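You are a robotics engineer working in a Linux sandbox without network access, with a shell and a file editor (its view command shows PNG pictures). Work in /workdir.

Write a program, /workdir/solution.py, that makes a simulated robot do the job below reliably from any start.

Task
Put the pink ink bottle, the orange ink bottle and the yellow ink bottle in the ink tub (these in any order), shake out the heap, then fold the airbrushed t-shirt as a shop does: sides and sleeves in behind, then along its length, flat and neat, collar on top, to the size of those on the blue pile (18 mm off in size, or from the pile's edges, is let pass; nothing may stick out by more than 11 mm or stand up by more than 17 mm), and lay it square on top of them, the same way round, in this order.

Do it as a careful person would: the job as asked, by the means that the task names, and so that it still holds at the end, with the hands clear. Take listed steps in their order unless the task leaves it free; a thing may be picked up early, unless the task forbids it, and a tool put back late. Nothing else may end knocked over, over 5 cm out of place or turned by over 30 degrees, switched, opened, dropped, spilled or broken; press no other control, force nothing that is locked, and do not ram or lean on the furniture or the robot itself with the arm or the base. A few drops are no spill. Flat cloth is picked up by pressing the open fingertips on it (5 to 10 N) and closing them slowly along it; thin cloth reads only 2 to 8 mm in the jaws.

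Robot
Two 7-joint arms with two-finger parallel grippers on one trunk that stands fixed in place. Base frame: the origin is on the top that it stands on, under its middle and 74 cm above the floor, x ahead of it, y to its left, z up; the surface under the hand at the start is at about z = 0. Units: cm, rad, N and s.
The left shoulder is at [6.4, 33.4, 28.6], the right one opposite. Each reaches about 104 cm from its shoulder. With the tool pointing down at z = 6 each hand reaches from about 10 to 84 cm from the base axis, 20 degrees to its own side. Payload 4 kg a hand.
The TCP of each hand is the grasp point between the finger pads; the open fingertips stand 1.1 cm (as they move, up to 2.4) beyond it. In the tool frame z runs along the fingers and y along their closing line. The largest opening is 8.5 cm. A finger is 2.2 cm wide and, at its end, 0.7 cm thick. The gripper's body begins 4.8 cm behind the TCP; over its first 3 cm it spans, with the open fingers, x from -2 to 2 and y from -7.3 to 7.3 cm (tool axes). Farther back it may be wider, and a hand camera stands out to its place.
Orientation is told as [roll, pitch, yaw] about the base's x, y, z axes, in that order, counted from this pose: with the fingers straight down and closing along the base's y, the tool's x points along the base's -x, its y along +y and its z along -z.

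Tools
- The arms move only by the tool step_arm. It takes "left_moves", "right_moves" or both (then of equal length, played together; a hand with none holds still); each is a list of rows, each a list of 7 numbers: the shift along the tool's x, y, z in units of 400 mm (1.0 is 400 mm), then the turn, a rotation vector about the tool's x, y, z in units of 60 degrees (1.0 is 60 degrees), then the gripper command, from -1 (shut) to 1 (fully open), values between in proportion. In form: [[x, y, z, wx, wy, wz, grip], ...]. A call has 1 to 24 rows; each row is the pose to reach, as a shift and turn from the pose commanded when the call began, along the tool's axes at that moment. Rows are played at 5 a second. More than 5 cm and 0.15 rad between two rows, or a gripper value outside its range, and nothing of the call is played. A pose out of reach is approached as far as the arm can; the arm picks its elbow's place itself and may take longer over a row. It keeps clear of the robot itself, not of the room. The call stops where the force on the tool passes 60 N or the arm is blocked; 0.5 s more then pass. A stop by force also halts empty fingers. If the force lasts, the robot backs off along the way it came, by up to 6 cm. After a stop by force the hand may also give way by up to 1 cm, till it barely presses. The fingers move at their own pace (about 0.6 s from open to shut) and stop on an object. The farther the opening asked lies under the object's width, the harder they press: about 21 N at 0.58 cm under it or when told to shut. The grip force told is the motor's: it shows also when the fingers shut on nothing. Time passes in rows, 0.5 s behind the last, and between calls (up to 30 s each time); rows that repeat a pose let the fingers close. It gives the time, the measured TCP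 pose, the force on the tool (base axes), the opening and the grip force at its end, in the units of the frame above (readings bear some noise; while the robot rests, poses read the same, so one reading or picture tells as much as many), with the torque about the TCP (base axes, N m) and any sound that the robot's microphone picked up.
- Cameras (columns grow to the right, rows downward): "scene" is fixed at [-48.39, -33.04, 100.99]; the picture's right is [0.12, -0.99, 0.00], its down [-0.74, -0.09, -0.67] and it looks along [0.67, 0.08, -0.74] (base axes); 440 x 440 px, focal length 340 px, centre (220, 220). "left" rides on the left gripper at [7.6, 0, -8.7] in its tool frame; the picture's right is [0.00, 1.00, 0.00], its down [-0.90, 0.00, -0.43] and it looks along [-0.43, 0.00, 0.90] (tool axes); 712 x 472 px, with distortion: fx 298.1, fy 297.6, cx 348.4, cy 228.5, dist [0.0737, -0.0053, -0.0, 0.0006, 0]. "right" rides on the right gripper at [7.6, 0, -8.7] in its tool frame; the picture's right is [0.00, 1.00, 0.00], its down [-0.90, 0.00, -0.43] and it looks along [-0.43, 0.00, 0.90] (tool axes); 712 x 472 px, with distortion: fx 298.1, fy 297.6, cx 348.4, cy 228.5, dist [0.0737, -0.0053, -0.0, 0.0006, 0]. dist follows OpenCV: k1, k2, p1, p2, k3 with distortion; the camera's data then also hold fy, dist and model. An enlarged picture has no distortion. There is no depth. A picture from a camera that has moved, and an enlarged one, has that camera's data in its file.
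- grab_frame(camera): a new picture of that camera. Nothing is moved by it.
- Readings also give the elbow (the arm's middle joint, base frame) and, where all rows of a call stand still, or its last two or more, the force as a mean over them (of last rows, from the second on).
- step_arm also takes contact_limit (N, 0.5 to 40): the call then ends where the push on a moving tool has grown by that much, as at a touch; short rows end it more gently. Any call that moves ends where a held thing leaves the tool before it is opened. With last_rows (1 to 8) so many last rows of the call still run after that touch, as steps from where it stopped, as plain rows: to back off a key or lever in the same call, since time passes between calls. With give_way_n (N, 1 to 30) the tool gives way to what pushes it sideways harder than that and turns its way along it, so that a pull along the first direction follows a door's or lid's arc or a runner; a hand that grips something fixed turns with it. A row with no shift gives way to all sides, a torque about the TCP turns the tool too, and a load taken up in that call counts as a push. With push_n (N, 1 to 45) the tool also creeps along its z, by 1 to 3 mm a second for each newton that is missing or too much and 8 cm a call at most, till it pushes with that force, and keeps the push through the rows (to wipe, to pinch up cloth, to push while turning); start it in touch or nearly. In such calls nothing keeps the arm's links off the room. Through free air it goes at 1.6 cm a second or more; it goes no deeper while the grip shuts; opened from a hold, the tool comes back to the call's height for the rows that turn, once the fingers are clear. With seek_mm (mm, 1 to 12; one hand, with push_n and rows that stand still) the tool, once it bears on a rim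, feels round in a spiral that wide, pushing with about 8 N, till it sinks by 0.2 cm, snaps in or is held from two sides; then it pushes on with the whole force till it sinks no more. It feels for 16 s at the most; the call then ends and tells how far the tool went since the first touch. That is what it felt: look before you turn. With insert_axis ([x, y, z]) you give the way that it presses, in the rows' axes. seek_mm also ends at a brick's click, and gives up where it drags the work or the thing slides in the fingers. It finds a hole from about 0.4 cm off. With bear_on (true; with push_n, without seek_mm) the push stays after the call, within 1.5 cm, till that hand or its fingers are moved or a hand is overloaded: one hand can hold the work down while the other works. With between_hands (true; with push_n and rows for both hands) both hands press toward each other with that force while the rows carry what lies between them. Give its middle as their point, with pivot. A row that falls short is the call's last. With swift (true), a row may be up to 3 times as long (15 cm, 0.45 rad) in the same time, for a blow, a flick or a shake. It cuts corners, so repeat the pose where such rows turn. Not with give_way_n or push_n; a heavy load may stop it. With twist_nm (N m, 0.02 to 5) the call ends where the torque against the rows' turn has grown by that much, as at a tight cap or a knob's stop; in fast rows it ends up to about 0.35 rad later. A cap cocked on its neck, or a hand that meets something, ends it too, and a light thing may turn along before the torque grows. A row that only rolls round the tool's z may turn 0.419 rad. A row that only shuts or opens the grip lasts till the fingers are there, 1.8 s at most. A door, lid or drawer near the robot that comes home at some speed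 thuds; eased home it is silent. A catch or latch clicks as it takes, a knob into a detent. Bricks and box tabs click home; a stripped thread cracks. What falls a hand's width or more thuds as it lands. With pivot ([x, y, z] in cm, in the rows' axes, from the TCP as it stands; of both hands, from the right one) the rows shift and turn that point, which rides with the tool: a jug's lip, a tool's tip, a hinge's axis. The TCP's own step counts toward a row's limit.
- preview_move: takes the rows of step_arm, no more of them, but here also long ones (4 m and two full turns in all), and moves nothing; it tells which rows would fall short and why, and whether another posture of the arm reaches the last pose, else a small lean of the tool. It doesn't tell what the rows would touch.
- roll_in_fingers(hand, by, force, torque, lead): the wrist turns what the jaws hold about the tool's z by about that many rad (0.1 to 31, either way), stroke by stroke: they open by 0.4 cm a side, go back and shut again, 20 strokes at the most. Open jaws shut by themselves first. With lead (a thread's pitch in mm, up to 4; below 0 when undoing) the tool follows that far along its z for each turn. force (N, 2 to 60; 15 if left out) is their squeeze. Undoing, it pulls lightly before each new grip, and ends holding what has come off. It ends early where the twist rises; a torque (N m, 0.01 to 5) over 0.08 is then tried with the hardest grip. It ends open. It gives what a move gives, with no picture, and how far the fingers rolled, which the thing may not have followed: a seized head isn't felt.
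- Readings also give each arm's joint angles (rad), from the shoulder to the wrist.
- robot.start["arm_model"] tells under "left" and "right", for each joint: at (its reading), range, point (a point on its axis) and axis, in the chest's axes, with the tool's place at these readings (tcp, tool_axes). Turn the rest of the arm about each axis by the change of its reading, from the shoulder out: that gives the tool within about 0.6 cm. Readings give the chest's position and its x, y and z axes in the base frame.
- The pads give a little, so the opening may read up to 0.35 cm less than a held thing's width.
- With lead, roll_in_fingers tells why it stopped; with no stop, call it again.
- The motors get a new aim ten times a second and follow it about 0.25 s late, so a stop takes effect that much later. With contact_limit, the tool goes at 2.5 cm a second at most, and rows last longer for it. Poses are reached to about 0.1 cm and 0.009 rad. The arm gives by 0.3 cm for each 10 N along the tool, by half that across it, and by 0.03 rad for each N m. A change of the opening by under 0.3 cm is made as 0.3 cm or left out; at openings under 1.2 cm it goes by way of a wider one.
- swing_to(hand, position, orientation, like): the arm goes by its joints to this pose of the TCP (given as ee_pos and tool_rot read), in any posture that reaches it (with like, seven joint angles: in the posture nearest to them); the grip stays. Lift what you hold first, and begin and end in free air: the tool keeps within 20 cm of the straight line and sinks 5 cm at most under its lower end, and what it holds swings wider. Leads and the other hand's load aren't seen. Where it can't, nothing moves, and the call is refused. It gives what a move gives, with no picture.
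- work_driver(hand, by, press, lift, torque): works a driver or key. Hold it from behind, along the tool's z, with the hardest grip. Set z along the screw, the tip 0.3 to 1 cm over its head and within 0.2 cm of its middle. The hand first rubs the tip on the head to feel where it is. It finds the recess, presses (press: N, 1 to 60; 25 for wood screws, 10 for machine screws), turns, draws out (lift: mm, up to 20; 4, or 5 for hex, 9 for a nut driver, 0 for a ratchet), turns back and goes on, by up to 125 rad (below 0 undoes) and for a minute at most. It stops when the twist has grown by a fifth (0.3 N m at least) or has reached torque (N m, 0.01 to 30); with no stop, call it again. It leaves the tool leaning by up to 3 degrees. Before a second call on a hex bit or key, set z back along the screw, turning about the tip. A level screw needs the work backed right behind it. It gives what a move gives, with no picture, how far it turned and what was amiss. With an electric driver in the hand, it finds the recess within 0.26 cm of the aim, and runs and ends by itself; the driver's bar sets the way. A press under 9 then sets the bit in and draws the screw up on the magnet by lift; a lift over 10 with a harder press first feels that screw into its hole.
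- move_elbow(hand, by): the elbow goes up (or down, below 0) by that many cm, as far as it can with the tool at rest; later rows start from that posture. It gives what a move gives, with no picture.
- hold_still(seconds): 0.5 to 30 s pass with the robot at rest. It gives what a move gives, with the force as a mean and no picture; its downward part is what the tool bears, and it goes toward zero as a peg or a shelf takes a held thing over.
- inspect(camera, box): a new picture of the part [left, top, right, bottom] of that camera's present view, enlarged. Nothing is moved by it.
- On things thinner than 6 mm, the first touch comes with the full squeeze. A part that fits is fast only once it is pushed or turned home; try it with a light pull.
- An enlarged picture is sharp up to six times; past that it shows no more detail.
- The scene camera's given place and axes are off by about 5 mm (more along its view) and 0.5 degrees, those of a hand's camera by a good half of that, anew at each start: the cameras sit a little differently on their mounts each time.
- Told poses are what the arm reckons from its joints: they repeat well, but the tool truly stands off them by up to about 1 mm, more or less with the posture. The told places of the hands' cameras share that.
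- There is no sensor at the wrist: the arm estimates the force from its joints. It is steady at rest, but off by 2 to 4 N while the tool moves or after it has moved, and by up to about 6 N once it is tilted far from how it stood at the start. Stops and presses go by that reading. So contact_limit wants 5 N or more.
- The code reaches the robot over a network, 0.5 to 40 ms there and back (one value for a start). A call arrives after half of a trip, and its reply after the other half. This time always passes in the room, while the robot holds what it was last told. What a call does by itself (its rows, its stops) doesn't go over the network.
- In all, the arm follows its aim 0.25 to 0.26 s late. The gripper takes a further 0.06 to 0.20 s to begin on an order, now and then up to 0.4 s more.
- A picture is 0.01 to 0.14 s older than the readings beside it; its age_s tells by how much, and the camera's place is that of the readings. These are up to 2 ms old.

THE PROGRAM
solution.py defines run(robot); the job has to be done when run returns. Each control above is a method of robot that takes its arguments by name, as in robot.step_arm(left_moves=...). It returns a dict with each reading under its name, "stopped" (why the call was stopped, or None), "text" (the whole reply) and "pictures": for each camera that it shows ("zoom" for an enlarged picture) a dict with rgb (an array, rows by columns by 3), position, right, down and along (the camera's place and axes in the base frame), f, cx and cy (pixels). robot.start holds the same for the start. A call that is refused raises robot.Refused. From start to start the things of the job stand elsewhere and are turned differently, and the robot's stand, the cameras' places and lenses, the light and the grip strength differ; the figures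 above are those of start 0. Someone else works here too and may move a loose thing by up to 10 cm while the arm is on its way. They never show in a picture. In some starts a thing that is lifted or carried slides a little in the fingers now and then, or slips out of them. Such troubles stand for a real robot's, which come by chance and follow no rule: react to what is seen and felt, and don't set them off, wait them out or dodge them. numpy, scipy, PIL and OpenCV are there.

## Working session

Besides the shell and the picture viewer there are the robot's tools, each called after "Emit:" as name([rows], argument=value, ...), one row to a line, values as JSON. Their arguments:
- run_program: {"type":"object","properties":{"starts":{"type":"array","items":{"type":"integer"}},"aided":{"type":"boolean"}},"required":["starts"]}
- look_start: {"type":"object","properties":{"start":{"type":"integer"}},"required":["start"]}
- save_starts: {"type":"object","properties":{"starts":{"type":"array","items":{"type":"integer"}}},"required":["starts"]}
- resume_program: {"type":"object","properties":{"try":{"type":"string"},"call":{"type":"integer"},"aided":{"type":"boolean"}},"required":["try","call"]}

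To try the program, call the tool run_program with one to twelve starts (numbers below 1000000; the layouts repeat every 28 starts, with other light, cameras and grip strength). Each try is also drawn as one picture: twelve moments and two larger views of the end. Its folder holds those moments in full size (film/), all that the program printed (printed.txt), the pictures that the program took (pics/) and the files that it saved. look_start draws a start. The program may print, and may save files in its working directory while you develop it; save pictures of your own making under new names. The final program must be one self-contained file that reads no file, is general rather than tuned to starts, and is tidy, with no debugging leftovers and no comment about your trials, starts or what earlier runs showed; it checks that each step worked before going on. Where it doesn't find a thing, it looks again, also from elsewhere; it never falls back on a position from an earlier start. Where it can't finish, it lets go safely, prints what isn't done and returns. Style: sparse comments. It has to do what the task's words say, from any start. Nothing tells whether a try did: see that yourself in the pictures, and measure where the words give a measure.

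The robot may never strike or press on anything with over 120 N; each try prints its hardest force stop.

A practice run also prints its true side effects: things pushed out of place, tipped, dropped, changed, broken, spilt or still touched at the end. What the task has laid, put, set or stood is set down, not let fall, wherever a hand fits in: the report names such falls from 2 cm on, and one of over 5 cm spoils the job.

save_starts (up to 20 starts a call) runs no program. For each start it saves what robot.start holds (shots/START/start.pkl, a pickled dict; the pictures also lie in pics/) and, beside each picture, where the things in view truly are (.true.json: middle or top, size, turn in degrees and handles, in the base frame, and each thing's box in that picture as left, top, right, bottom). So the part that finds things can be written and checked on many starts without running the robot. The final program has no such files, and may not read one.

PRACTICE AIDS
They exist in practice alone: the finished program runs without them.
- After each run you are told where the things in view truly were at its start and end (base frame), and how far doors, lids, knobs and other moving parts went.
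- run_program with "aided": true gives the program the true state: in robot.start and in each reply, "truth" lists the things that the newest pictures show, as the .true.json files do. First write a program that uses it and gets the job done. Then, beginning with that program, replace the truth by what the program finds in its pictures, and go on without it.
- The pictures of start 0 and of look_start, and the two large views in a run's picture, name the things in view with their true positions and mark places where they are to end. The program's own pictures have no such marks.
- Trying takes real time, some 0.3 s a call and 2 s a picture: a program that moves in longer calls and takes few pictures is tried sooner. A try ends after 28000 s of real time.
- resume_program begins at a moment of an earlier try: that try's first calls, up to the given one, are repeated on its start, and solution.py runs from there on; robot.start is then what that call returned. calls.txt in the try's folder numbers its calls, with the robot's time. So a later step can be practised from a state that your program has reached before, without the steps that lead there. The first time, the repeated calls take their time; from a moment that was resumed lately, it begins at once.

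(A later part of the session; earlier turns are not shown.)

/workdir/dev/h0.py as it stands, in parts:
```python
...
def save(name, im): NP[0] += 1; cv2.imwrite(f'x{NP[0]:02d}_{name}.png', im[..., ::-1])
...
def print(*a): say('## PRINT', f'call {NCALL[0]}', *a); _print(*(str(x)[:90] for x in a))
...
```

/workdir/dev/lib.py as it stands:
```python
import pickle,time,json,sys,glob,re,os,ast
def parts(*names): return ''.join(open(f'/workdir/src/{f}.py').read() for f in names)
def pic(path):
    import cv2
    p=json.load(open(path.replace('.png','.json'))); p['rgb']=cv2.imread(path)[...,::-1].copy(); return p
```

```bash
cd /workdir; cat src/p4_things.py
```

```text
# ---------------------------------------------------------------- the things on the bench

TUB_SIZE, TUB_HEIGHT = np.array([15., 13.]), 4.5
PILE_SIZE, PILE_HEIGHT = np.array([23., 21.]), 4.1  # the size only starts the search
BOTTLE_RADIUS, BOTTLE_HEIGHT = 1.8, 9.9


def standing(xy):
    return Block([*xy, 0], [0, 0], BOTTLE_HEIGHT + .4, BOTTLE_RADIUS)


def find_tub(room, views, near):
    grid = Grid(near, 16, .3)
    evidence = np.minimum(*(Mosaic(grid, views, z)(lambda view: 1. * view.grey() - view.bench()) for z in (.3, TUB_HEIGHT)))
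    evidence[room.bench.distance(grid.xy) > 0] = 0
    tub, match = fit_rectangle(grid, evidence, TUB_SIZE, TUB_HEIGHT)
    return tub if match > .4 else None


def find_pile(views, near, height=PILE_HEIGHT):
    """The top shirt of the pile, its frame pointing from the print to the collar, and how clearly it was seen."""
    grid = Grid(near, 24, .25)
    mosaic = Mosaic(grid, views, height - 1.4)
    cloth = mosaic(lambda view: np.maximum(view.shirt(), ~view.bench() & (view.light < 4.2)))
    pile, match = fit_rectangle(grid, (2 * cloth - 1) * mosaic.seen, PILE_SIZE, height + .2, True)
    printed = (mosaic(View.inked) > .5) & (pile.distance(grid.xy) < 0)
    if grid.area(printed) < 25:
        return pile, 0.
    quarters = np.round(wrap(angle(pile.xy - grid.xy[printed].mean(0)) - pile.frame[2]) / (np.pi / 2))
    pile.frame[2] += quarters * np.pi / 2
    pile.size = pile.size[::-1] if quarters % 2 else pile.size
    return pile, match


def find_things(room, views):
    """Enters the pile, the heap, the tub and the rags in the room; returns what was not found."""
    grid = Grid(room.bench.corners(), 2, .5)
    mosaic, on_bench = Mosaic(grid, views, 2.), room.bench.distance(grid.xy) < 1
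    inked = (mosaic(View.inked) > .5) & on_bench
    blue = grid.opened((mosaic(View.shirt) > .7) & on_bench & ~inked, 1.)
    shirts = []
    for part in grid.parts(grid.opened(blue | inked, 2.5), 70):
        if grid.area(part & blue) > 100:
            shirts.append(part)
        else:
            whole = ndimage.binary_dilation(part, iterations=12, mask=inked)
            room.things[f'rag {len(room.things)}'] = Lump(grid.outline(whole), 5.5)
    piles = [find_pile(views, grid.xy[part].mean(0)) for part in shirts]
    if piles and max(match for _, match in piles) > .4:
        room.things['pile'] = max(piles, key=lambda found: found[1])[0]
        heaps = [part for part in shirts if room.things['pile'].distance(grid.xy[part].mean(0)) > 0]
        if heaps:
            room.things['heap'] = Lump(grid.outline(heaps[0]), 9.)
    grey = np.minimum(mosaic(View.grey), 1 - 4 * mosaic(View.bench)) > .5
    for part in grid.parts(grid.opened(grey & (room.bench.distance(grid.xy) < -3), 2.), 50):
        tub = find_tub(room, views, grid.xy[part].mean(0))
        if tub:
            room.things['tub'] = tub
            break
    spot_bottles(room, views, INKS)
    return [name for name in ('pile', 'heap', 'tub', *INKS) if name not in room.things]


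def ink_spot(room, view, ink):
    """The pixel in the middle of a bottle's coloured body, or None."""
    _, _, stats, pixels = cv2.connectedComponentsWithStats(view.inked(ink).astype(np.uint8))
    coloured = [thing for name, thing in room.things.items() if name.startswith(('pile', 'heap', 'rag'))]
    spots = []
    for i in 1 + np.argsort(-stats[1:, 4])[:8]:
        point, low = at_height(view.ground(pixels[i], 5.), 5.), view.ground(pixels[i], 3.)
        area = stats[i, 4] * (norm(point - view.position) / view.focal[0]) ** 2
        around = point + np.array([[1.5, 0, 0], [-1.5, 0, 0], [0, 1.5, 0], [0, -1.5, 0]])
        if (2.5 < area < 28 and view.sees(around).all() and room.bench.distance(point) < 0
                and all(thing.distance(low) > 1.5 for thing in coloured)):
            astray = min(room.things[ink].distance(point), 12.) if ink in room.things else 0.
            spots.append((area - .7 * astray, i))
    return pixels[max(spots)[1]] if spots else None


def spot_bottles(room, views, inks):
    """Enters each bottle, as standing, where its best view shows it; returns the inks that were seen."""
    seen = []
    for ink in inks:
        places, quality = [], []
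        for view in views:
            pixel = ink_spot(room, view, ink)
            if pixel is not None:
                xy = view.ground(pixel, 5.)
                places.append(xy + .5 * unit(xy - view.position[:2]))
                quality.append(view.ray(pixel)[2] ** 4 * 20 / view.position[2])
        if places:
            votes = (norm(np.array(places)[:, None] - places) < 4).sum(1)
            room.things[ink] = standing(places[np.argmax(votes + quality)])
            seen.append(ink)
    return seen


def look_round(rig):
    """Maps the bench and everything on it."""
    views = [rig.view(camera, rig.robot.start['pictures'][camera]) for camera in ('scene', *HANDS)]
    rig.room = Room(*find_bench(views))
    rig.unwind()
    views += [rig.view(hand) for hand in HANDS]
    for thorough in (.55, .9, 1.3):
        rig.survey(views, thorough)
        rig.room, rig.posts = Room(*find_bench(views)), {}
        missing = find_things(rig.room, views)
        if not missing:
            return
    raise Failed('not found: ' + ', '.join(missing))


# ---------------------------------------------------------------- the bottles

BOTTLE_LEANS = np.arange(-7, 9) * np.pi / 20
BOTTLE_HOLD, HOVER = 7., 13.


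def stands(bottle):
    return bottle.height > BOTTLE_HEIGHT


def outside_tub(room):
    return [ink for ink in INKS if ink not in room.things or room.things['tub'].distance(room.things[ink].xy) > -1]


def standing_near(room, xy, reach):
    return [ink for ink in INKS if ink in room.things and stands(room.things[ink]) and norm(room.things[ink].xy - xy) < reach]


def tub_spots(room):
    """The places in the tub for the remaining bottles that leave most room between all of them."""
    spots = to_world(room.things['tub'].frame, product(np.linspace(-3.6, 3.6, 5), [-2.6, 0., 2.6]))
    remaining, gaps = outside_tub(room), norm(spots[:, None] - spots) - BOTTLE_RADIUS
    np.fill_diagonal(gaps, np.min([room.things[ink].distance(spots) for ink in INKS if ink not in remaining] + [gaps.max(1)], 0))
    return spots[max(map(list, itertools.combinations(range(len(spots)), len(remaining))), key=lambda i: gaps[i][:, i].min())]


def bench_spots(room, near):
    spots = near + product(np.arange(-32, 33, 8), np.arange(-32, 33, 8))
    return spots[np.argsort(.05 * norm(spots - near) - np.minimum(room.free(spots), 11))[:10]]


def best_holds(room, hand, options, ignore, give=0.):
    """For each lean, the score and the state of the best of its options; by the give they may come nearer to low things."""
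    low = [name for name, thing in room.things.items() if thing.height < 6]
    margin = np.min([room.margin(hand, options, ignore=ignore) + give, room.margin(hand, options, ignore=[*ignore, *low]),
                     room.margin(hand, changed(options, (0, 0, HOVER)))], 0)
    score = np.minimum(margin, 4) + 4 * np.minimum(margin - 1, 0) - .3 * np.abs(options[..., 3] - azimuth(hand, options))
    return score.max(1), options[np.arange(len(options)), score.argmax(1)]


def upright_holds(room, hand, spots, opening, ignore=()):
    """The best holds on a bottle that stands on one of these spots."""
    xy = np.repeat(spots, 35, 0)
    yaw = azimuth(hand, xy) + np.tile(np.linspace(-2.6, 2.6, 35), len(spots))
    return best_holds(room, hand, state(xy, BOTTLE_HOLD, yaw, BOTTLE_LEANS[:, None, None] * heading(yaw), opening), ignore)


def lying_holds(room, hand, ink):
    """The best holds on a lying bottle: it is taken aslant, so that the lean the other way stands it up."""
    bottle, opening = room.things[ink], 5.4
    along, slant, roll = heading(bottle.frame[2]), np.pi / 2 - np.abs(BOTTLE_LEANS), np.linspace(-.34, .34, 5)
    square = state(bottle.xy, 0., bottle.frame[2] + np.pi * (BOTTLE_LEANS < 0), -slant[:, None] * along)
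    axes = rot(roll * along[0], roll * along[1], 0) @ tool_axes(square)[:, None]
    lowest = np.max([np.abs(axes[..., 2, :]) @ [1.1, gap / 2 + .7, tip_length(gap)] for gap in (2 * BOTTLE_RADIUS, opening)], 0)
    back = (lowest + .15 - BOTTLE_RADIUS) / np.maximum(-axes[..., 2, 2], .3)
    position = at_height(bottle.xy - np.cos(slant)[:, None, None] * along, BOTTLE_RADIUS) - back[..., None] * axes[..., 2]
    score, holds = best_holds(room, hand, state_of(position, axes, azimuth(hand, bottle.xy), opening), (ink,), 3.5)
    return score - 99 * (slant > 1.15), holds


def plan_bottle(room):
    """The bottle to move next, the hand, its lean, its hold, and the spot on the bench if it has to be stood up first."""
    options = []
    for hand, ink in itertools.product(HANDS, outside_tub(room)):
        bottle = room.things[ink]
        ease, takes = upright_holds(room, hand, [bottle.xy], 6., (ink,)) if stands(bottle) else lying_holds(room, hand, ink)
        put_ease, puts = upright_holds(room, hand, tub_spots(room) if stands(bottle) else bench_spots(room, bottle.xy), 5.)
        score = ease + put_ease - 2 * np.abs(BOTTLE_LEANS)
        lean = score.argmax()
        options.append((score[lean], ink, hand, lean, takes[lean], None if stands(bottle) else puts[lean]))
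    score, *plan = max(options, key=lambda option: option[0])
    note('bottle plan', score, *plan)
    if score < -15:
        raise Failed('no hand can move the bottles')
    return plan


def upright(ink, views, body):
    """Where a standing bottle would best account for a coloured body about there, and how well (2 at the most)."""
    xy, score = body + product(np.arange(-3, 3.1, .25), np.arange(-3, 3.1, .25)), 0.

    def share(view, layer, turns, radius, z):
        around = heading(angle(view.position[:2] - body) + np.array(turns))
        return view.sample(layer, at_height(xy[:, None] + radius * around, z)).mean(1) / len(views)

    for view in views:
        black, inked = view.grey() & (view.light < np.median(view.light)), view.inked(ink)
        score += (share(view, black, range(6), .8, BOTTLE_HEIGHT) + share(view, inked, [-1.4, -.7, 0, .7, 1.4], 1.55, 6.4)
                  - .5 * share(view, black | inked, [-1.6, -2.4, 3.1, 2.4, 1.6], 2.3, 8.5))
    weight = np.exp(20 * (score - score.max()))
    return weight @ xy / weight.sum(), score.max()


def lying(ink, views, body):
    """The lying bottle whose coloured body is about there; its frame points to the cap."""
    options = product(np.arange(-1, 1.1, .25), np.arange(-1, 1.1, .25), np.arange(60) * np.pi / 30)
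    frames = shifted(options + [*body, 0], [-.8, 0])

    def share(layer_of, along, across):
        points = at_height(to_world(frames[:, None], product(along, across)), BOTTLE_RADIUS)
        return sum(view.sample(layer_of(view), points).mean(1) for view in views)

    score = (share(lambda view: view.inked(ink), [-4.5, -.2, .6, 1.4], [-1.2, 0, 1.2])
             - share(View.bench, np.arange(-4.6, 4.7, 1.15), [-1.1, 0, 1.1])
             + share(View.bench, np.arange(-4, 4.1), [-2.4, 2.4]) + .5 * share(View.bench, [-5.7, 5.7], [-1, 0, 1]))
    weight = np.exp(25 * (score - score.max()))
    return Block([*weight @ frames[:, :2] / weight.sum(), angle(weight @ heading(frames[:, 2]))], [BOTTLE_HEIGHT - 2, 1.6],
                 2 * BOTTLE_RADIUS, 1.)


def find_bottle(rig, ink, near):
    """Looks for a bottle from two sides, which tells whether it stands or lies."""
    room, sightings, views = rig.room, [], []
    for reach in (10, 10, 22, 40, 40, 70):
        points = at_height(near + reach * product([-1, 0, 1], [-1, 0, 1]), 3.)
        view = rig.look(points[room.bench.distance(points) < 3], avoid=views, apart=.6)
        views.append(view)
        pixel = ink_spot(room, view, ink)
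        if pixel is not None:
            sightings.append((view, pixel))
            near = view.ground(pixel, 4.)
        if len(sightings) == 2:
            break
    else:
        raise Failed(f'the {ink} bottle is not in sight')
    views = [view for view, _ in sightings]
    xy, fit = upright(ink, views, np.mean([view.ground(pixel, 5.) for view, pixel in sightings], 0))
    if fit > (1.2 if room.things['tub'].distance(xy) < 0 else 1.45):
        room.things[ink] = standing(xy)
    else:
        room.things[ink] = lying(ink, views, np.mean([view.ground(pixel, 2.) for view, pixel in sightings], 0))
    note('bottle', rig, ink, [fit])


def find_tub_again(rig):
    """Looks at the tub with an empty hand, and updates it and the bottles in it; returns the inks that were seen."""
    room, views = rig.room, []
    old, hands = room.things['tub'], [hand for hand in HANDS if rig.aim[hand][6] > 3]
    for reach in (11, 20, 30):
        around = at_height(old.xy + reach * product([-1, 0, 1], [-1, 0, 1]), 2.)
        views.append(rig.look(around, hands, views, .4))
        tub = find_tub(room, views, old.xy)
        if tub and (len(views) > 1 or norm(tub.xy - old.xy) < 2):
            break
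    if not tub:
        raise Failed('the tub is not in sight')
    inside = [ink for ink in INKS if ink not in outside_tub(room) and stands(room.things[ink])]
    turned = [*tub.xy, old.frame[2] + wrap(4 * (tub.frame[2] - old.frame[2])) / 4]
    room.things.update({ink: standing(to_world(turned, to_local(old.frame, room.things[ink].xy))) for ink in inside}, tub=tub)
    note('tub', rig, old.frame, tub.frame)
    return spot_bottles(room, views, standing_near(room, tub.xy, 13.))


def tub_unmoved(rig, hand):
    """Whether a hand that holds a bottle over the tub sees it where it was."""
    view, old = rig.view(hand), rig.room.things['tub']
    view.hiders = np.vstack([view.hiders, [[*changed(rig.aim[hand], (0, 0, z))[:3], 2.3] for z in (-6, -4, -2, 0, 2)]])
    tub = find_tub(rig.room, [view], old.xy)
    note('tub held', rig, old.frame, tub and tub.frame)
    return tub is not None and norm(tub.xy - old.xy) < 1.5


def take_bottle(rig, ink, hand, take):
    """Picks a bottle up; False if things are not where they were."""
    room = rig.room
    rig.travel(hand, changed(take, (0, 0, HOVER), opening=OPEN), floor=18.)
    before = {name: room.things[name] for name in INKS}
    if stands(before[ink]):
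        seen = spot_bottles(room, [rig.view(hand)], standing_near(room, before[ink].xy, 12.))
        if ink not in seen:
            find_bottle(rig, ink, before[ink].xy)
        if ink not in seen or any(norm(room.things[name].xy - before[name].xy) > 2 for name in seen):
            return False
        take = changed(take, room.things[ink].xy - take[:2])
    rig.settle(hand)
    ready = changed(take, (0, 0, 5.) if stands(before[ink]) else -4 * tool_axes(take)[:, 2] + [0, 0, 1.])
    rig.play(rig.script(hand).to({hand: ready}, 3.))
    for limit in (10, 7):
        if norm(rig.aim[hand][:3] - take[:3]) > .7:
            rig.play(rig.script(hand).to({hand: take}, .5), contact_limit=limit)
    if norm(rig.aim[hand][:3] - take[:3]) < 1.5:
        rig.play(rig.script(hand).by(opening=0.).wait(3))
    if abs(rig.width(hand) - 2 * BOTTLE_RADIUS) > .6:
        raise Failed(f'the {ink} bottle was missed')
    del room.things[ink]
    rig.play(rig.script(hand).to({hand: changed(ready, opening=0.)}, 2.).by(z=BOTTLE_HOLD + HOVER, step=3.))
    return True


def set_bottle(rig, ink, hand, put, highest):
    """Lowers the held bottle till it stands, and lets go; False if it meets something with the hand higher than that."""
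    rig.settle(hand)
    rig.play(rig.script(hand).to({hand: changed(put, (0, 0, 10.5), opening=0.)}))
    if rig.play(rig.script(hand).by(z=highest, step=.5), contact_limit=8):
        rig.play(rig.script(hand).by(z=BOTTLE_HOLD + HOVER))
        return False
    rig.play(rig.script(hand).by(z=4.4, step=.4), contact_limit=6)
    rig.play(rig.script(hand).by(opening=5.).wait(2).by(z=BOTTLE_HOLD + HOVER).by(opening=OPEN).wait(2))
    rig.room.things[ink] = standing(put[:2])
    if not spot_bottles(rig.room, [rig.view(hand)], [ink]) or norm(rig.room.things[ink].xy - put[:2]) > 2.2:
        find_bottle(rig, ink, put[:2])
    return True


def carry_bottle(rig, ink, hand, lean, put):
    """Stands the held bottle on the bench at that state or, without one, in the tub."""
    room, sure = rig.room, put is not None
    for _ in range(4):
        goal = upright_holds(room, hand, tub_spots(room), 5.)[1][lean] if put is None else put
        rig.travel(hand, changed(goal, (0, 0, HOVER), opening=0.), floor=BOTTLE_HOLD + HOVER)
        if (sure or tub_unmoved(rig, hand)) and set_bottle(rig, ink, hand, goal, BOTTLE_HOLD + (6. if sure else 3.2)):
            return
        find_tub_again(rig)
        sure = True
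    raise Failed(f'the {ink} bottle could not be set down')


def tidy_bottles(rig):
    room = rig.room
    for _ in range(16):
        if not outside_tub(room):
            seen = find_tub_again(rig)
            for ink in INKS:
                if ink not in seen or ink in outside_tub(room):
                    find_bottle(rig, ink, room.things['tub'].xy)
            if not outside_tub(room):
                return
        ink, hand, lean, take, put = plan_bottle(room)
        try:
            if take_bottle(rig, ink, hand, take):
                carry_bottle(rig, ink, hand, lean, put)
        except Failed as trouble:
            print('Looking for the bottle again:', trouble)
            near = room.things[ink].xy if ink in room.things else rig.aim[hand][:2].copy()
            rig.let_go(hand, BOTTLE_HOLD)
            room.things[ink] = standing(near)
            find_bottle(rig, ink, near)
    raise Failed('the bottles are not all in the tub')
```

```bash
cd /workdir; grep -E "^## (PRINT|BOTTLE|tub)" runs/031_start36/log.txt | cut -c1-200 | head -60; ls runs/031_start36 runs/031_start36/pics | head -80; cat runs/031_start36/printed.txt | tail -20
```

```text
## tub held 22 [18.85  6.05  1.46] [18.87  6.37  1.45] [([19.1, 6.6, 0.4], -96.0)]
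## tub held 35 [18.85  6.05  1.46] [18.78  6.24  1.47] [([19.1, 6.6, 0.4], -96.0)]
## tub 41 [18.85  6.05  1.46] [19.14  6.65  1.46] [([19.1, 6.6, 0.4], -96.0)]
## tub 49 [19.14  6.65  1.46] [19.18  6.7   1.46] [([19.1, 6.6, 0.4], -96.0)]
## tub 57 [19.18  6.7   1.46] [19.16  6.71  1.47] [([19.1, 6.6, 0.4], -96.0)]
## tub 65 [19.16  6.71  1.47] [19.19  6.68  1.46] [([19.1, 6.6, 0.4], -96.0)]
## PRINT call 65 Looking for the bottle again: the orange bottle could not be set down
## BOTTLE 74 orange [37.47 19.33  0.  ] 10.3 [1.8] [([37.4, 19.2, 5.0], -61.0, 0)]
## BOTTLE 83 orange [37.51 19.41  0.  ] 10.3 [1.83] [([37.4, 19.2, 5.0], -61.0, 0)]
## BOTTLE 91 orange [37.42 19.25  0.  ] 10.3 [1.83] [([37.4, 19.2, 5.0], -61.0, 0)]
## BOTTLE 99 orange [37.42 19.36  0.  ] 10.3 [1.77] [([37.4, 19.2, 5.0], -61.0, 0)]
## BOTTLE 107 orange [37.41 19.36  0.  ] 10.3 [1.8] [([37.4, 19.2, 5.0], -61.0, 0)]
## BOTTLE 115 orange [37.5  19.44  0.  ] 10.3 [1.85] [([37.4, 19.2, 5.0], -61.0, 0)]
## BOTTLE 123 orange [37.42 19.26  0.  ] 10.3 [1.84] [([37.4, 19.2, 5.0], -61.0, 0)]
## BOTTLE 131 orange [37.39 19.35  0.  ] 10.3 [1.7] [([37.4, 19.2, 5.0], -61.0, 0)]
## BOTTLE 139 orange [37.34 19.43  0.  ] 10.3 [1.86] [([37.4, 19.2, 5.0], -61.0, 0)]
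## BOTTLE 148 orange [37.47 19.44  0.  ] 10.3 [1.86] [([37.4, 19.2, 5.0], -61.0, 0)]
## BOTTLE 156 orange [37.48 19.31  0.  ] 10.3 [1.8] [([37.4, 19.2, 5.0], -61.0, 0)]
## BOTTLE 164 orange [37.51 19.48  0.  ] 10.3 [1.85] [([37.4, 19.2, 5.0], -61.0, 0)]
## BOTTLE 172 orange [37.36 19.35  0.  ] 10.3 [1.86] [([37.4, 19.2, 5.0], -61.0, 0)]
## BOTTLE 180 orange [37.53 19.44  0.  ] 10.3 [1.86] [([37.4, 19.2, 5.0], -61.0, 0)]
## BOTTLE 188 orange [37.42 19.27  0.  ] 10.3 [1.8] [([37.4, 19.2, 5.0], -61.0, 0)]
## PRINT call 188 Stopped: the bottles are not all in the tub
## PRINT call 188 Not done: put the ink bottles in the tub; shake out the t-shirt, fold it and lay it neatly on the pile
runs/031_start36:
calls.txt
film
film.png
log.txt
pics
printed.txt
room.pkl
solution.py

runs/031_start36/pics:
000_left.json
000_left.png
000_right.json
000_right.png
000_scene.json
000_scene.png
003_left.json
003_left.png
004_right.json
004_right.png
007_left.json
007_left.png
009_right.json
009_right.png
015_left.json
015_left.png
017_left.json
017_left.png
020_left.json
020_left.png
028_left.json
028_left.png
035_left.json
035_left.png
038_left.json
038_left.png
045_left.json
045_left.png
054_right.json
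054_right.png
064_right.json
064_right.png
074_right.json
074_right.png
084_right.json
084_right.png
093_right.json
093_right.png
095_right.json
095_right.png
097_left.json
097_left.png
101_right.json
101_right.png
106_right.json
106_right.png
109_left.json
109_left.png
113_right.json
113_right.png
115_right.json
115_right.png
117_left.json
117_left.png
121_right.json
121_right.png
124_right.json
124_right.png
128_left.json
128_left.png
131_right.json
131_right.png
134_right.json
134_right.png
136_left.json
136_left.png
139_right.json
139_right.png
143_right.json
Looking for the bottle again: the orange bottle could not be set down
Stopped: the bottles are not all in the tub
Not done: put the ink bottles in the tub; shake out the t-shirt, fold it and lay it neatly
```

```bash
cd /workdir; python3 -c "
from PIL import Image
d='runs/031_start36/pics/'
ims=[Image.open(d+n+'.png') for n in ['038_left','045_left','054_right','097_left','109_left','095_right']]
W=712;H=472
o=Image.new('RGB',(W*2,H*3))
for i,im in enumerate(ims): o.paste(im,((i%2)*W,(i//2)*H))
o.save('/tmp/a.png')"; cat src/p2_vision.py | head -150
```

```text
# ---------------------------------------------------------------- pictures

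INKS = {'pink': (175, 228), 'orange': (250, 295), 'yellow': (295, 328)}  # hue, degrees


class View:
    """A picture with its camera; colours are told relative to the green of the bench."""

    def __init__(self, picture, hand=None, bench_colour=None):
        self.rgb = np.asarray(picture['rgb'])
        self.position = np.array(picture['position'], float)
        self.axes = np.array([picture[k] for k in ('right', 'down', 'along')], float)
        self.focal = np.array([picture['f'], picture.get('fy') or picture['f']])
        self.centre = np.array([picture['cx'], picture['cy']])
        self.dist = np.zeros(5) if picture.get('dist') is None else np.array(picture['dist'], float)
        self.hand, self.hiders = hand, np.zeros((0, 4))
        smooth = cv2.GaussianBlur(self.rgb.astype(np.float32), (0, 0), .8)
        red, green, blue = np.moveaxis(smooth, -1, 0)
        bluer = (blue > 247) & (blue > green - 5) & (green > red + 9)
        blue[bluer] = np.maximum(blue, 1.85 * green - .85 * red)[bluer]
        log = np.log(smooth + 6)
        self.light, self.glare = log.mean(-1), red > 246
        colour = np.stack([2 * log[..., 1] - log[..., 0] - log[..., 2], log[..., 2] - log[..., 0]], -1)
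        self.bench_colour = self._bench_colour(colour, bench_colour)
        self.green, self.blue = np.moveaxis(colour - self.bench_colour, -1, 0)
        exposure = np.median(np.append(green[self.bench()], 0))
        # Overexposed, the shirt and a pool of light on the bench both turn white, and orange takes the hue of yellow.
        self.dazzled = exposure > 195
        self.clipped, self.full_blue = self.dazzled & (green > 247), blue > 248
        self.pale = self.clipped & (red > 205)
        self.washed = self.pale & self.full_blue
        self.pale_ink = self.glare & (red - np.minimum(green, blue) > 30) & self.dazzled
        self.pale_orange = self.glare & (green < .92 * exposure)

    def _bench_colour(self, colour, known):
        colour = colour[::3, ::3][self.light[::3, ::3] > 3.9]
        estimate = known
        if known is None:
            greenish = colour[(colour[:, 0] > .24) & (np.abs(colour[:, 1] - .08) < .28)]
            estimate = np.median(greenish, 0) if len(greenish) > 300 else np.array([.37, .08])
        for _ in range(3):
            near = colour[norm(colour - estimate) < .11]
            if len(near) > 800:
                estimate = np.median(near, 0)
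        return estimate

    def pixel(self, points):
        d = (np.asarray(points, float) - self.position) @ self.axes.T
        xy = d[..., :2] / np.maximum(d[..., 2:], 1e-3)
        r2 = np.minimum((xy ** 2).sum(-1, keepdims=True), 4)
        xy = xy * (1 + self.dist[0] * r2 + self.dist[1] * r2 ** 2)
        return np.clip(xy * self.focal + self.centre, -9999, 9999)

    def ray(self, pixels):
        seen = (np.asarray(pixels, float) - self.centre) / self.focal
        xy = seen
        for _ in range(8):
            r2 = (xy ** 2).sum(-1, keepdims=True)
            xy = seen / (1 + self.dist[0] * r2 + self.dist[1] * r2 ** 2)
        return unit(at_height(xy, 1.) @ self.axes)

    def ground(self, pixels, z=0.):
        ray = self.ray(pixels)
        return self.position[:2] + ray[..., :2] * (z - self.position[2]) / np.minimum(ray[..., 2:], -1e-3)

    def sample(self, layer, points):
        uv = self.pixel(points)
        return ndimage.map_coordinates(np.asarray(layer, np.float32), [uv[..., 1], uv[..., 0]], order=1)

    def sees(self, points):
        points = np.asarray(points, float)
        uv = self.pixel(points)
        seen = ((uv >= 1) & (uv <= np.array(self.rgb.shape[1::-1]) - 2)).all(-1)
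        d = points[seen] - self.position
        clear = past_fingers(d @ self.axes.T) if self.hand else np.ones(len(d), bool)
        length, rays = norm(d), unit(d)
        for *centre, radius in self.hiders:
            offset = np.array(centre) - self.position
            along = rays @ offset
            nearest = np.clip(along, 0, length)
            clear &= offset @ offset - nearest * (2 * along - nearest) > radius ** 2
        seen[seen] = clear
        return seen

    def shows(self, points):
        return self.sees(points) & (self.sample(self.pale, points) < .5)

    def behind(self, block, xy):
        """Whether the block stands on these points of the bench or hides them."""
        rise = np.linspace(0, block.height, 5 if block.height > 6 else 3) / self.position[2]
        return np.min([block.distance(xy + share * (self.position[:2] - xy)) for share in rise], 0) < .4

    def bench(self):
        return (np.abs(self.green) < .15) & (np.abs(self.blue) < .15)

    def shirt_blue(self):
        """From 0 on the bench to 1 on the shirts."""
        return np.where(self.clipped, self.full_blue & ~self.washed, np.clip((self.blue - .6 * self.green) / .42, 0, 1))

    def grey(self):
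        return (np.abs(self.green + .35) < .19) & (np.abs(self.blue + .05) < .2) & ~self.clipped

    def inked(self, ink=None):
        """Where the picture is strongly pink, orange or yellow, or has one of these inks' hue."""
        green, blue = self.green + .35, self.blue + .09
        if ink is None:
            return (np.hypot(green, blue) > np.where(self.glare, .28, .55)) & (blue < -.1) & (blue < -.8 * green) | self.pale_ink
        hue = np.minimum(np.degrees(np.arctan2(blue, green)) % 360, np.where(self.pale_orange, 290, 360))
        return (np.hypot(green, blue) > np.where(self.glare, .6, .85)) & (hue > INKS[ink][0]) & (hue < INKS[ink][1])

    def shirt(self):
        return np.maximum(self.shirt_blue(), self.inked() | self.washed)


def past_fingers(d):
    """Whether directions in a hand camera's axes pass the open gripper."""
    x, y = np.abs(d[..., 0]) / np.maximum(d[..., 2], 1e-3), d[..., 1] / np.maximum(d[..., 2], 1e-3)
    return (d[..., 2] > 0) & ((y < .12) | ((x < .29) & (y < .55)) | ((x > .7) & (y < .36)))


class Grid:
    """A top-down raster of part of the bench."""

    def __init__(self, points, border, cell):
        points = np.asarray(points, float).reshape(-1, 2)
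        self.origin, self.cell = points.min(0) - border, cell
        rows, columns = np.ceil((np.ptp(points, axis=0) + 2 * border) / cell).astype(int)
        self.xy = self.origin + cell * product(range(rows), range(columns)).reshape(rows, columns, 2)

    def sample(self, layer, xy, outside=0.):
        index = (np.asarray(xy, float)[..., :2] - self.origin) / self.cell
        flat = index.reshape(-1, 2).T
        return ndimage.map_coordinates(np.asarray(layer, np.float32), flat, order=1, cval=outside).reshape(index.shape[:-1])

    def disc(self, radius):
        size = 2 * int(round(radius / self.cell)) + 1
        return cv2.getStructuringElement(cv2.MORPH_ELLIPSE, (size, size))

    def opened(self, mask, radius):
        return cv2.morphologyEx(mask.astype(np.uint8), cv2.MORPH_OPEN, self.disc(radius)) > 0

    def closed(self, mask, radius):
        return cv2.morphologyEx(mask.astype(np.uint8), cv2.MORPH_CLOSE, self.disc(radius)) > 0

    def parts(self, mask, least):
        """The connected parts of at least that area, largest first."""
        labels, _ = ndimage.label(mask)
        areas = np.bincount(labels.ravel())[1:] * self.cell ** 2
        return [labels == i + 1 for i in np.argsort(-areas) if areas[i] >= least]
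```

View /tmp/a.png

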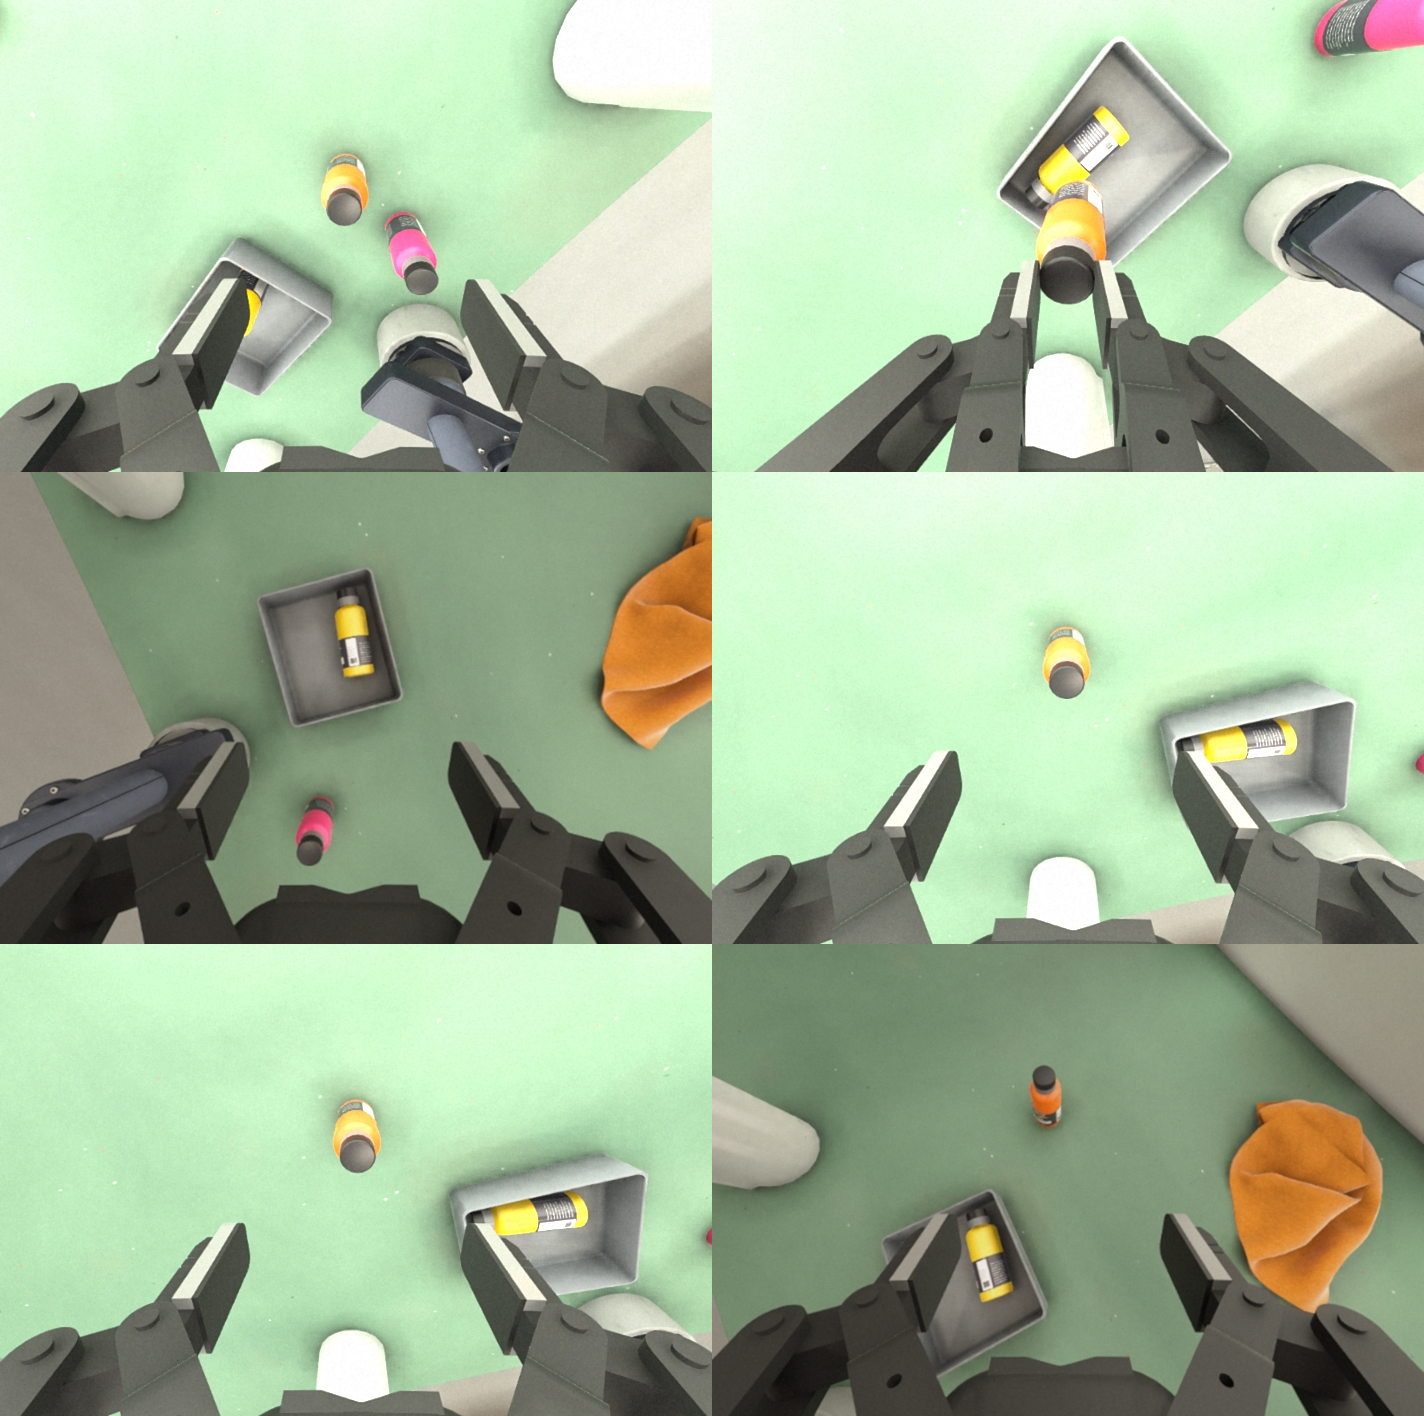

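```bash
cd /workdir; python3 -c "
from PIL import Image
d='runs/031_start36/pics/'
ims=[Image.open(d+n+'.png') for n in ['020_left','028_left','035_left']]
W=712;H=472
o=Image.new('RGB',(W*2,H*2))
for i,im in enumerate(ims): o.paste(im,((i%2)*W,(i//2)*H))
im=Image.open(d+'097_left.png').crop((300,130,410,240)).resize((440,440))
o.paste(im,(W,H))
o.save('/tmp/a.png')
import numpy as np
a=np.array(Image.open(d+'097_left.png'))
for r in range(160,225,5): print(r,[tuple(a[r,c]) for c in (335,345,355,365)])
" | sed 's/np.uint8//g'; sed -n 20,32p runs/031_start36/calls.txt | cut -c1-250; head -40 dev/rep.py
```

```text
160 [((173), (202), (159)), ((170), (176), (151)), ((182), (198), (176)), ((255), (255), (229))]
165 [((169), (189), (151)), ((161), (159), (127)), ((244), (211), (135)), ((255), (255), (254))]
170 [((165), (192), (156)), ((252), (235), (107)), ((255), (243), (115)), ((253), (228), (117))]
175 [((221), (207), (146)), ((254), (245), (119)), ((254), (250), (130)), ((255), (242), (115))]
180 [((254), (236), (124)), ((255), (255), (162)), ((254), (255), (181)), ((255), (255), (149))]
185 [((254), (244), (122)), ((255), (255), (168)), ((251), (242), (191)), ((251), (248), (159))]
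190 [((255), (243), (122)), ((255), (242), (216)), ((139), (99), (80)), ((255), (240), (202))]
195 [((255), (231), (108)), ((135), (114), (98)), ((151), (145), (139)), ((135), (112), (93))]
200 [((255), (207), (78)), ((112), (110), (102)), ((137), (132), (123)), ((162), (157), (145))]
205 [((255), (191), (75)), ((117), (111), (107)), ((143), (136), (127)), ((181), (173), (159))]
210 [((253), (240), (179)), ((120), (118), (110)), ((149), (145), (132)), ((179), (169), (156))]
215 [((200), (246), (200)), ((113), (108), (104)), ((136), (132), (124)), ((162), (154), (143))]
220 [((208), (255), (205)), ((115), (113), (105)), ((127), (121), (115)), ((142), (135), (128))]
20 51.3 s step_arm
21 53.0 s step_arm
22 53.0 s grab_frame
23 54.0 s step_arm
24 57.5 s step_arm
25 59.8 s step_arm
26 63.1 s step_arm
27 63.2 s grab_frame
28 66.2 s step_arm
29 66.2 s grab_frame
30 68.2 s step_arm
31 70.7 s step_arm
32 72.4 s step_arm
"""replay of logged looks"""
import sys; sys.path.insert(0,'/workdir/dev')
from lib import *
def note(*a):
    if os.environ.get('N'): print('  note',*a)
exec(parts(*sorted(f[:-3] for f in os.listdir('/workdir/src') if f.endswith('.py')))); exec(open('/workdir/dev/off.py').read())
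np.set_printoptions(precision=1,suppress=True,linewidth=200); TUB_SPOTS=np.array([[-3.4,-2.4],[3.4,-2.4],[0,2.6]])
def shirt_of(d):
    g=Grid(d['outline'],20,.3); m=cv2.fillPoly(np.zeros(g.xy.shape[:2],np.uint8),[np.round((d['outline']-g.origin)/g.cell)[:,::-1].astype(np.int32)],1)>0
    sh=Shirt.__new__(Shirt); Shape.__init__(sh,g,m); sp=product(*(np.arange(a,b,2.) for a,b in zip(sh.outline.min(0),sh.outline.max(0)))); sh.samples=sp[sh.depth(sp)>0]; sh.printed=d['printed']; return sh
def looks(run,s):
    for f in sorted(glob.glob(f'/workdir/runs/{run}_start{s}/x[0-9]*.pkl')):
        d=pickle.load(open(f,'rb')); d['name']=f'{s}.{int(os.path.basename(f)[1:3])}'; d['png']=f.replace('.pkl','_look.png'); yield d
def folder(run,s):
    class R: start=pickle.load(open(f'/workdir/shots/{s%28}/start.pkl','rb'))
    rig=Rig(R); rig.dazzled=dict(left=False,right=False); d=pickle.load(open(f'/workdir/runs/{run}_start{s}/room.pkl' if run else f'/workdir/rooms/{s}.pkl','rb')); T={}
    for k,v in d.items():
        o=(Block if 'frame' in v else Lump).__new__(Block if 'frame' in v else Lump); o.__dict__.update(v); T[k]=o
    b=T.pop('bench'); side=np.sign(to_local(b.frame,T['heap'].xy)[1]); rig.room=room=Room(b,[side]); room.things.update(T)
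    for i,k in zip(INKS,TUB_SPOTS): room.things[i]=standing(to_world(room.things['tub'].frame,k))
    heap=room.things['heap'].xy; l=heading(b.frame[2]); l=l*np.sign((heap-b.xy)@l); n=perp(heading(b.frame[2]))*side; o=b.xy+l*b.size[0]/2+n*b.size[1]/2
    rig.W=lambda a,bb:o-a*l-bb*n; rig.tab=lambda p:np.stack([(o-np.asarray(p)[...,:2])@l,(o-np.asarray(p)[...,:2])@n],-1); rig.l=l
    Folder.look=lambda s,*n:None; Folder.see_pile=lambda s,*a:s.room.things['pile']
    return rig,Folder(rig)
def overlay(d,m=None,marks=(),text='',cell=240):
    im=cv2.imread(d['png'])[...,::-1].copy(); c=(d['outline'].max(0)+d['outline'].min(0))/2; n=im.shape[0]
    im=cv2.medianBlur(im,5)
    def dot(p,col,r=0): i=n-1-((np.array(p[:2])-c+36)/.3).round().astype(int); cv2.circle(im,(int(i[1]),int(i[0])),r,col,-1)
    if m is not None:
        for p,f in zip(to_world(m.frame,PATTERN.outline),m.fits): dot(p,(0,255,0) if f>.5 else (255,255,255),int(f>.5))
    t=d['truth']
    if t:
        for k,p in enumerate(t['own_corners']+[t['neck']]): dot(p,[(0,0,0),(0,0,0),(255,255,0),(255,255,0),(255,0,255)][k],2)
    for p in marks: dot(p,(255,0,0),4)
    im[:15]=0; cv2.putText(im,d['name']+' '+text,(2,11),0,.4,(255,255,0),1); return im
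```

View /tmp/a.png

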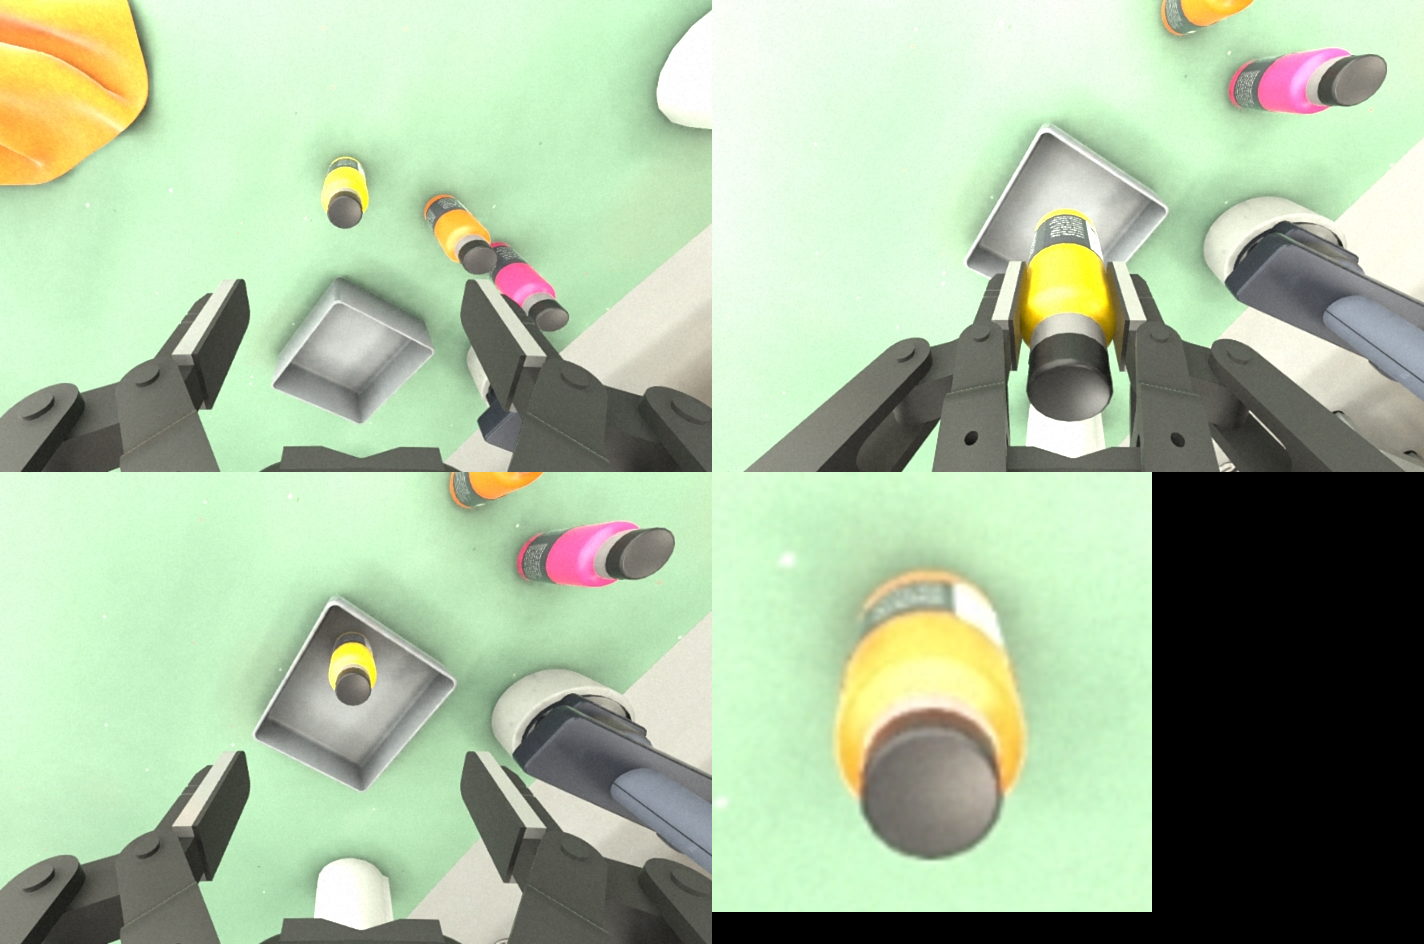

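```bash
cd /workdir; grep -n "def travel" -A32 src/p3_rig.py; grep -n "def look" -A45 src/p3_rig.py; cat dev/ed.py
```

```text
203:    def travel(self, hand, goal, floor=0., ignore=(), sight=None, gap=1.):
204-        """Takes a hand to a state through free air; the other arm first makes room if it has to."""
205-        script, margin = self.way(hand, goal, self.balls(OTHER[hand]), floor, ignore)
206-        if margin < gap or sight is not None:
207-            alone, free = self.way(hand, goal, None, floor, ignore)
208-            if self.make_room(OTHER[hand], (alone if free > margin + .5 else script)[hand], sight):
209-                script, margin = self.way(hand, goal, self.balls(OTHER[hand]), floor, ignore)
210-        if margin < -.5:
211-            raise Failed(f'the {hand} arm finds no clear way')
212-        self.glide(script, ignore)
213-        if norm(self.aim[hand][:3] - goal[:3]) > 1 and self.aim[hand][2] > 8:
214-            self.swing(hand, goal)
215-        if norm(self.aim[hand][:3] - goal[:3]) > 1:
216-            raise Failed(f'the {hand} arm did not get there')
217-
218-    def swing(self, hand, goal):
219-        orientation = Rotation.from_matrix(tool_axes(goal) * [-1, 1, -1]).as_euler('xyz')
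220-        try:
221-            self.call('swing_to', hand=hand, position=goal[:3].tolist(), orientation=orientation.tolist(),
222-                      like=posture(hand, goal)[0].tolist())
223-        except Failed:
224-            return
225-        self.aim[hand] = self.measured(hand)
226-
227-    def posts_of(self, hand):
228-        """Clear states high over the bench, to look from or to wait at."""
229-        if hand not in self.posts:
230-            az, r, z, out, side, roll = product(np.arange(-2.4, 2.5, .2), [34, 43, 52, 61, 70, 79], [26, 38, 50, 62, 72],
231-                                                [.1, .4, .7, 1.], [-.4, 0, .4], [-1.6, -.8, 0, .8, 1.6]).T
232-            e = heading(az)
233-            posts = state(SHOULDER[hand][:2] + r[:, None] * e, z, az + roll, out[:, None] * e + side[:, None] * perp(e))
234-            posts = posts[self.room.bench.distance(posts) < 12]
235-            self.posts[hand] = posts[self.room.margin(hand, posts) > 4]
294:    def look(self, points, hands=HANDS, avoid=(), apart=.17):
295-        """Goes where the points are best seen from, that angle apart from the views to avoid, and returns the view."""
296-        options = []
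297-        for hand in hands:
298-            posts = self.posts_of(hand)
299-            sight = self.sight(hand, posts, points)
300-            score = (sight > 0).mean(1) * 2 + sight.mean(1) - .0012 * self.effort(hand, posts) - .3 * self.dazzled[hand]
301-            bearings = unit(posts[:, :3] + tool_axes(posts) @ CAMERA_AT - points.mean(0))
302-            for view in avoid:
303-                score -= 1.5 * apart * (norm(bearings - unit(view.position - points.mean(0))) < apart)
304-            options += [(score[i], hand, posts[i]) for i in np.argsort(-score)[:12:3]]
305-        for _, hand, post in sorted(options, key=lambda option: -option[0]):
306-            eye = post[:3] + tool_axes(post) @ CAMERA_AT
307-            some = points[np.linspace(0, len(points) - 1, min(len(points), 12)).astype(int)]
308-            try:
309-                self.travel(hand, post, sight=np.linspace(eye, some, 8).reshape(-1, 3))
310-            except Failed:
311-                continue
312-            return self.view(hand)
313-        raise Failed('no place to look from')
314-
315-    def survey(self, views, thorough):
316-        """Adds views from both hands until every part of the bench has been seen about that well."""
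317-        half = self.room.bench.size / 2
318-        spots = at_height(to_world(self.room.bench.frame, product(np.linspace(-half[0] - 3, half[0] + 3, 24),
319-                                                                 np.linspace(2 - half[1], half[1] - 2, 11))), 0.)
320-        spots = spots[self.room.free(spots, 9) > 1]
321-        known = np.zeros(len(spots))
322-        for _ in range(5):
323-            options = []
324-            for hand in HANDS:
325-                posts = self.posts_of(hand)[::3]
326-                gain = np.maximum(np.minimum(self.sight(hand, posts, spots), thorough) - known, 0).mean(1)
327-                gain -= .0002 * self.effort(hand, posts)
328-                options += [(gain[i], hand, posts[i]) for i in np.argsort(-gain)[:9:3]]
329-            for gain, hand, post in sorted(options, key=lambda option: -option[0]):
330-                if gain < .012:
331-                    return
332-                try:
333-                    self.travel(hand, post)
334-                except Failed:
335-                    continue
336-                views.append(self.view(hand))
337-                known = np.maximum(known, self.sight(hand, post[None], spots)[0] * views[-1].sees(spots))
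338-                break
339-
def sub(path, a, b, n=1):
    path='/workdir/'+path; s=open(path).read(); assert s.count(a)>=1, (path,a); s=s.replace(a,b) if n==0 else s.replace(a,b,n); open(path,'w').write(s)
def between(path, a, b, new):
    path='/workdir/'+path; s=open(path).read(); i=s.index(a); j=s.index(b,i) if b else len(s); open(path,'w').write(s[:i]+new+s[j:])
P1,P2,P3,P4,P5,P6,P7,P8=('src/'+f for f in ('p1_geom.py','p2_vision.py','p3_rig.py','p4_things.py','p5_shirt.py','p6_plan.py','p7_cloth.py','p8_fold.py'))
```

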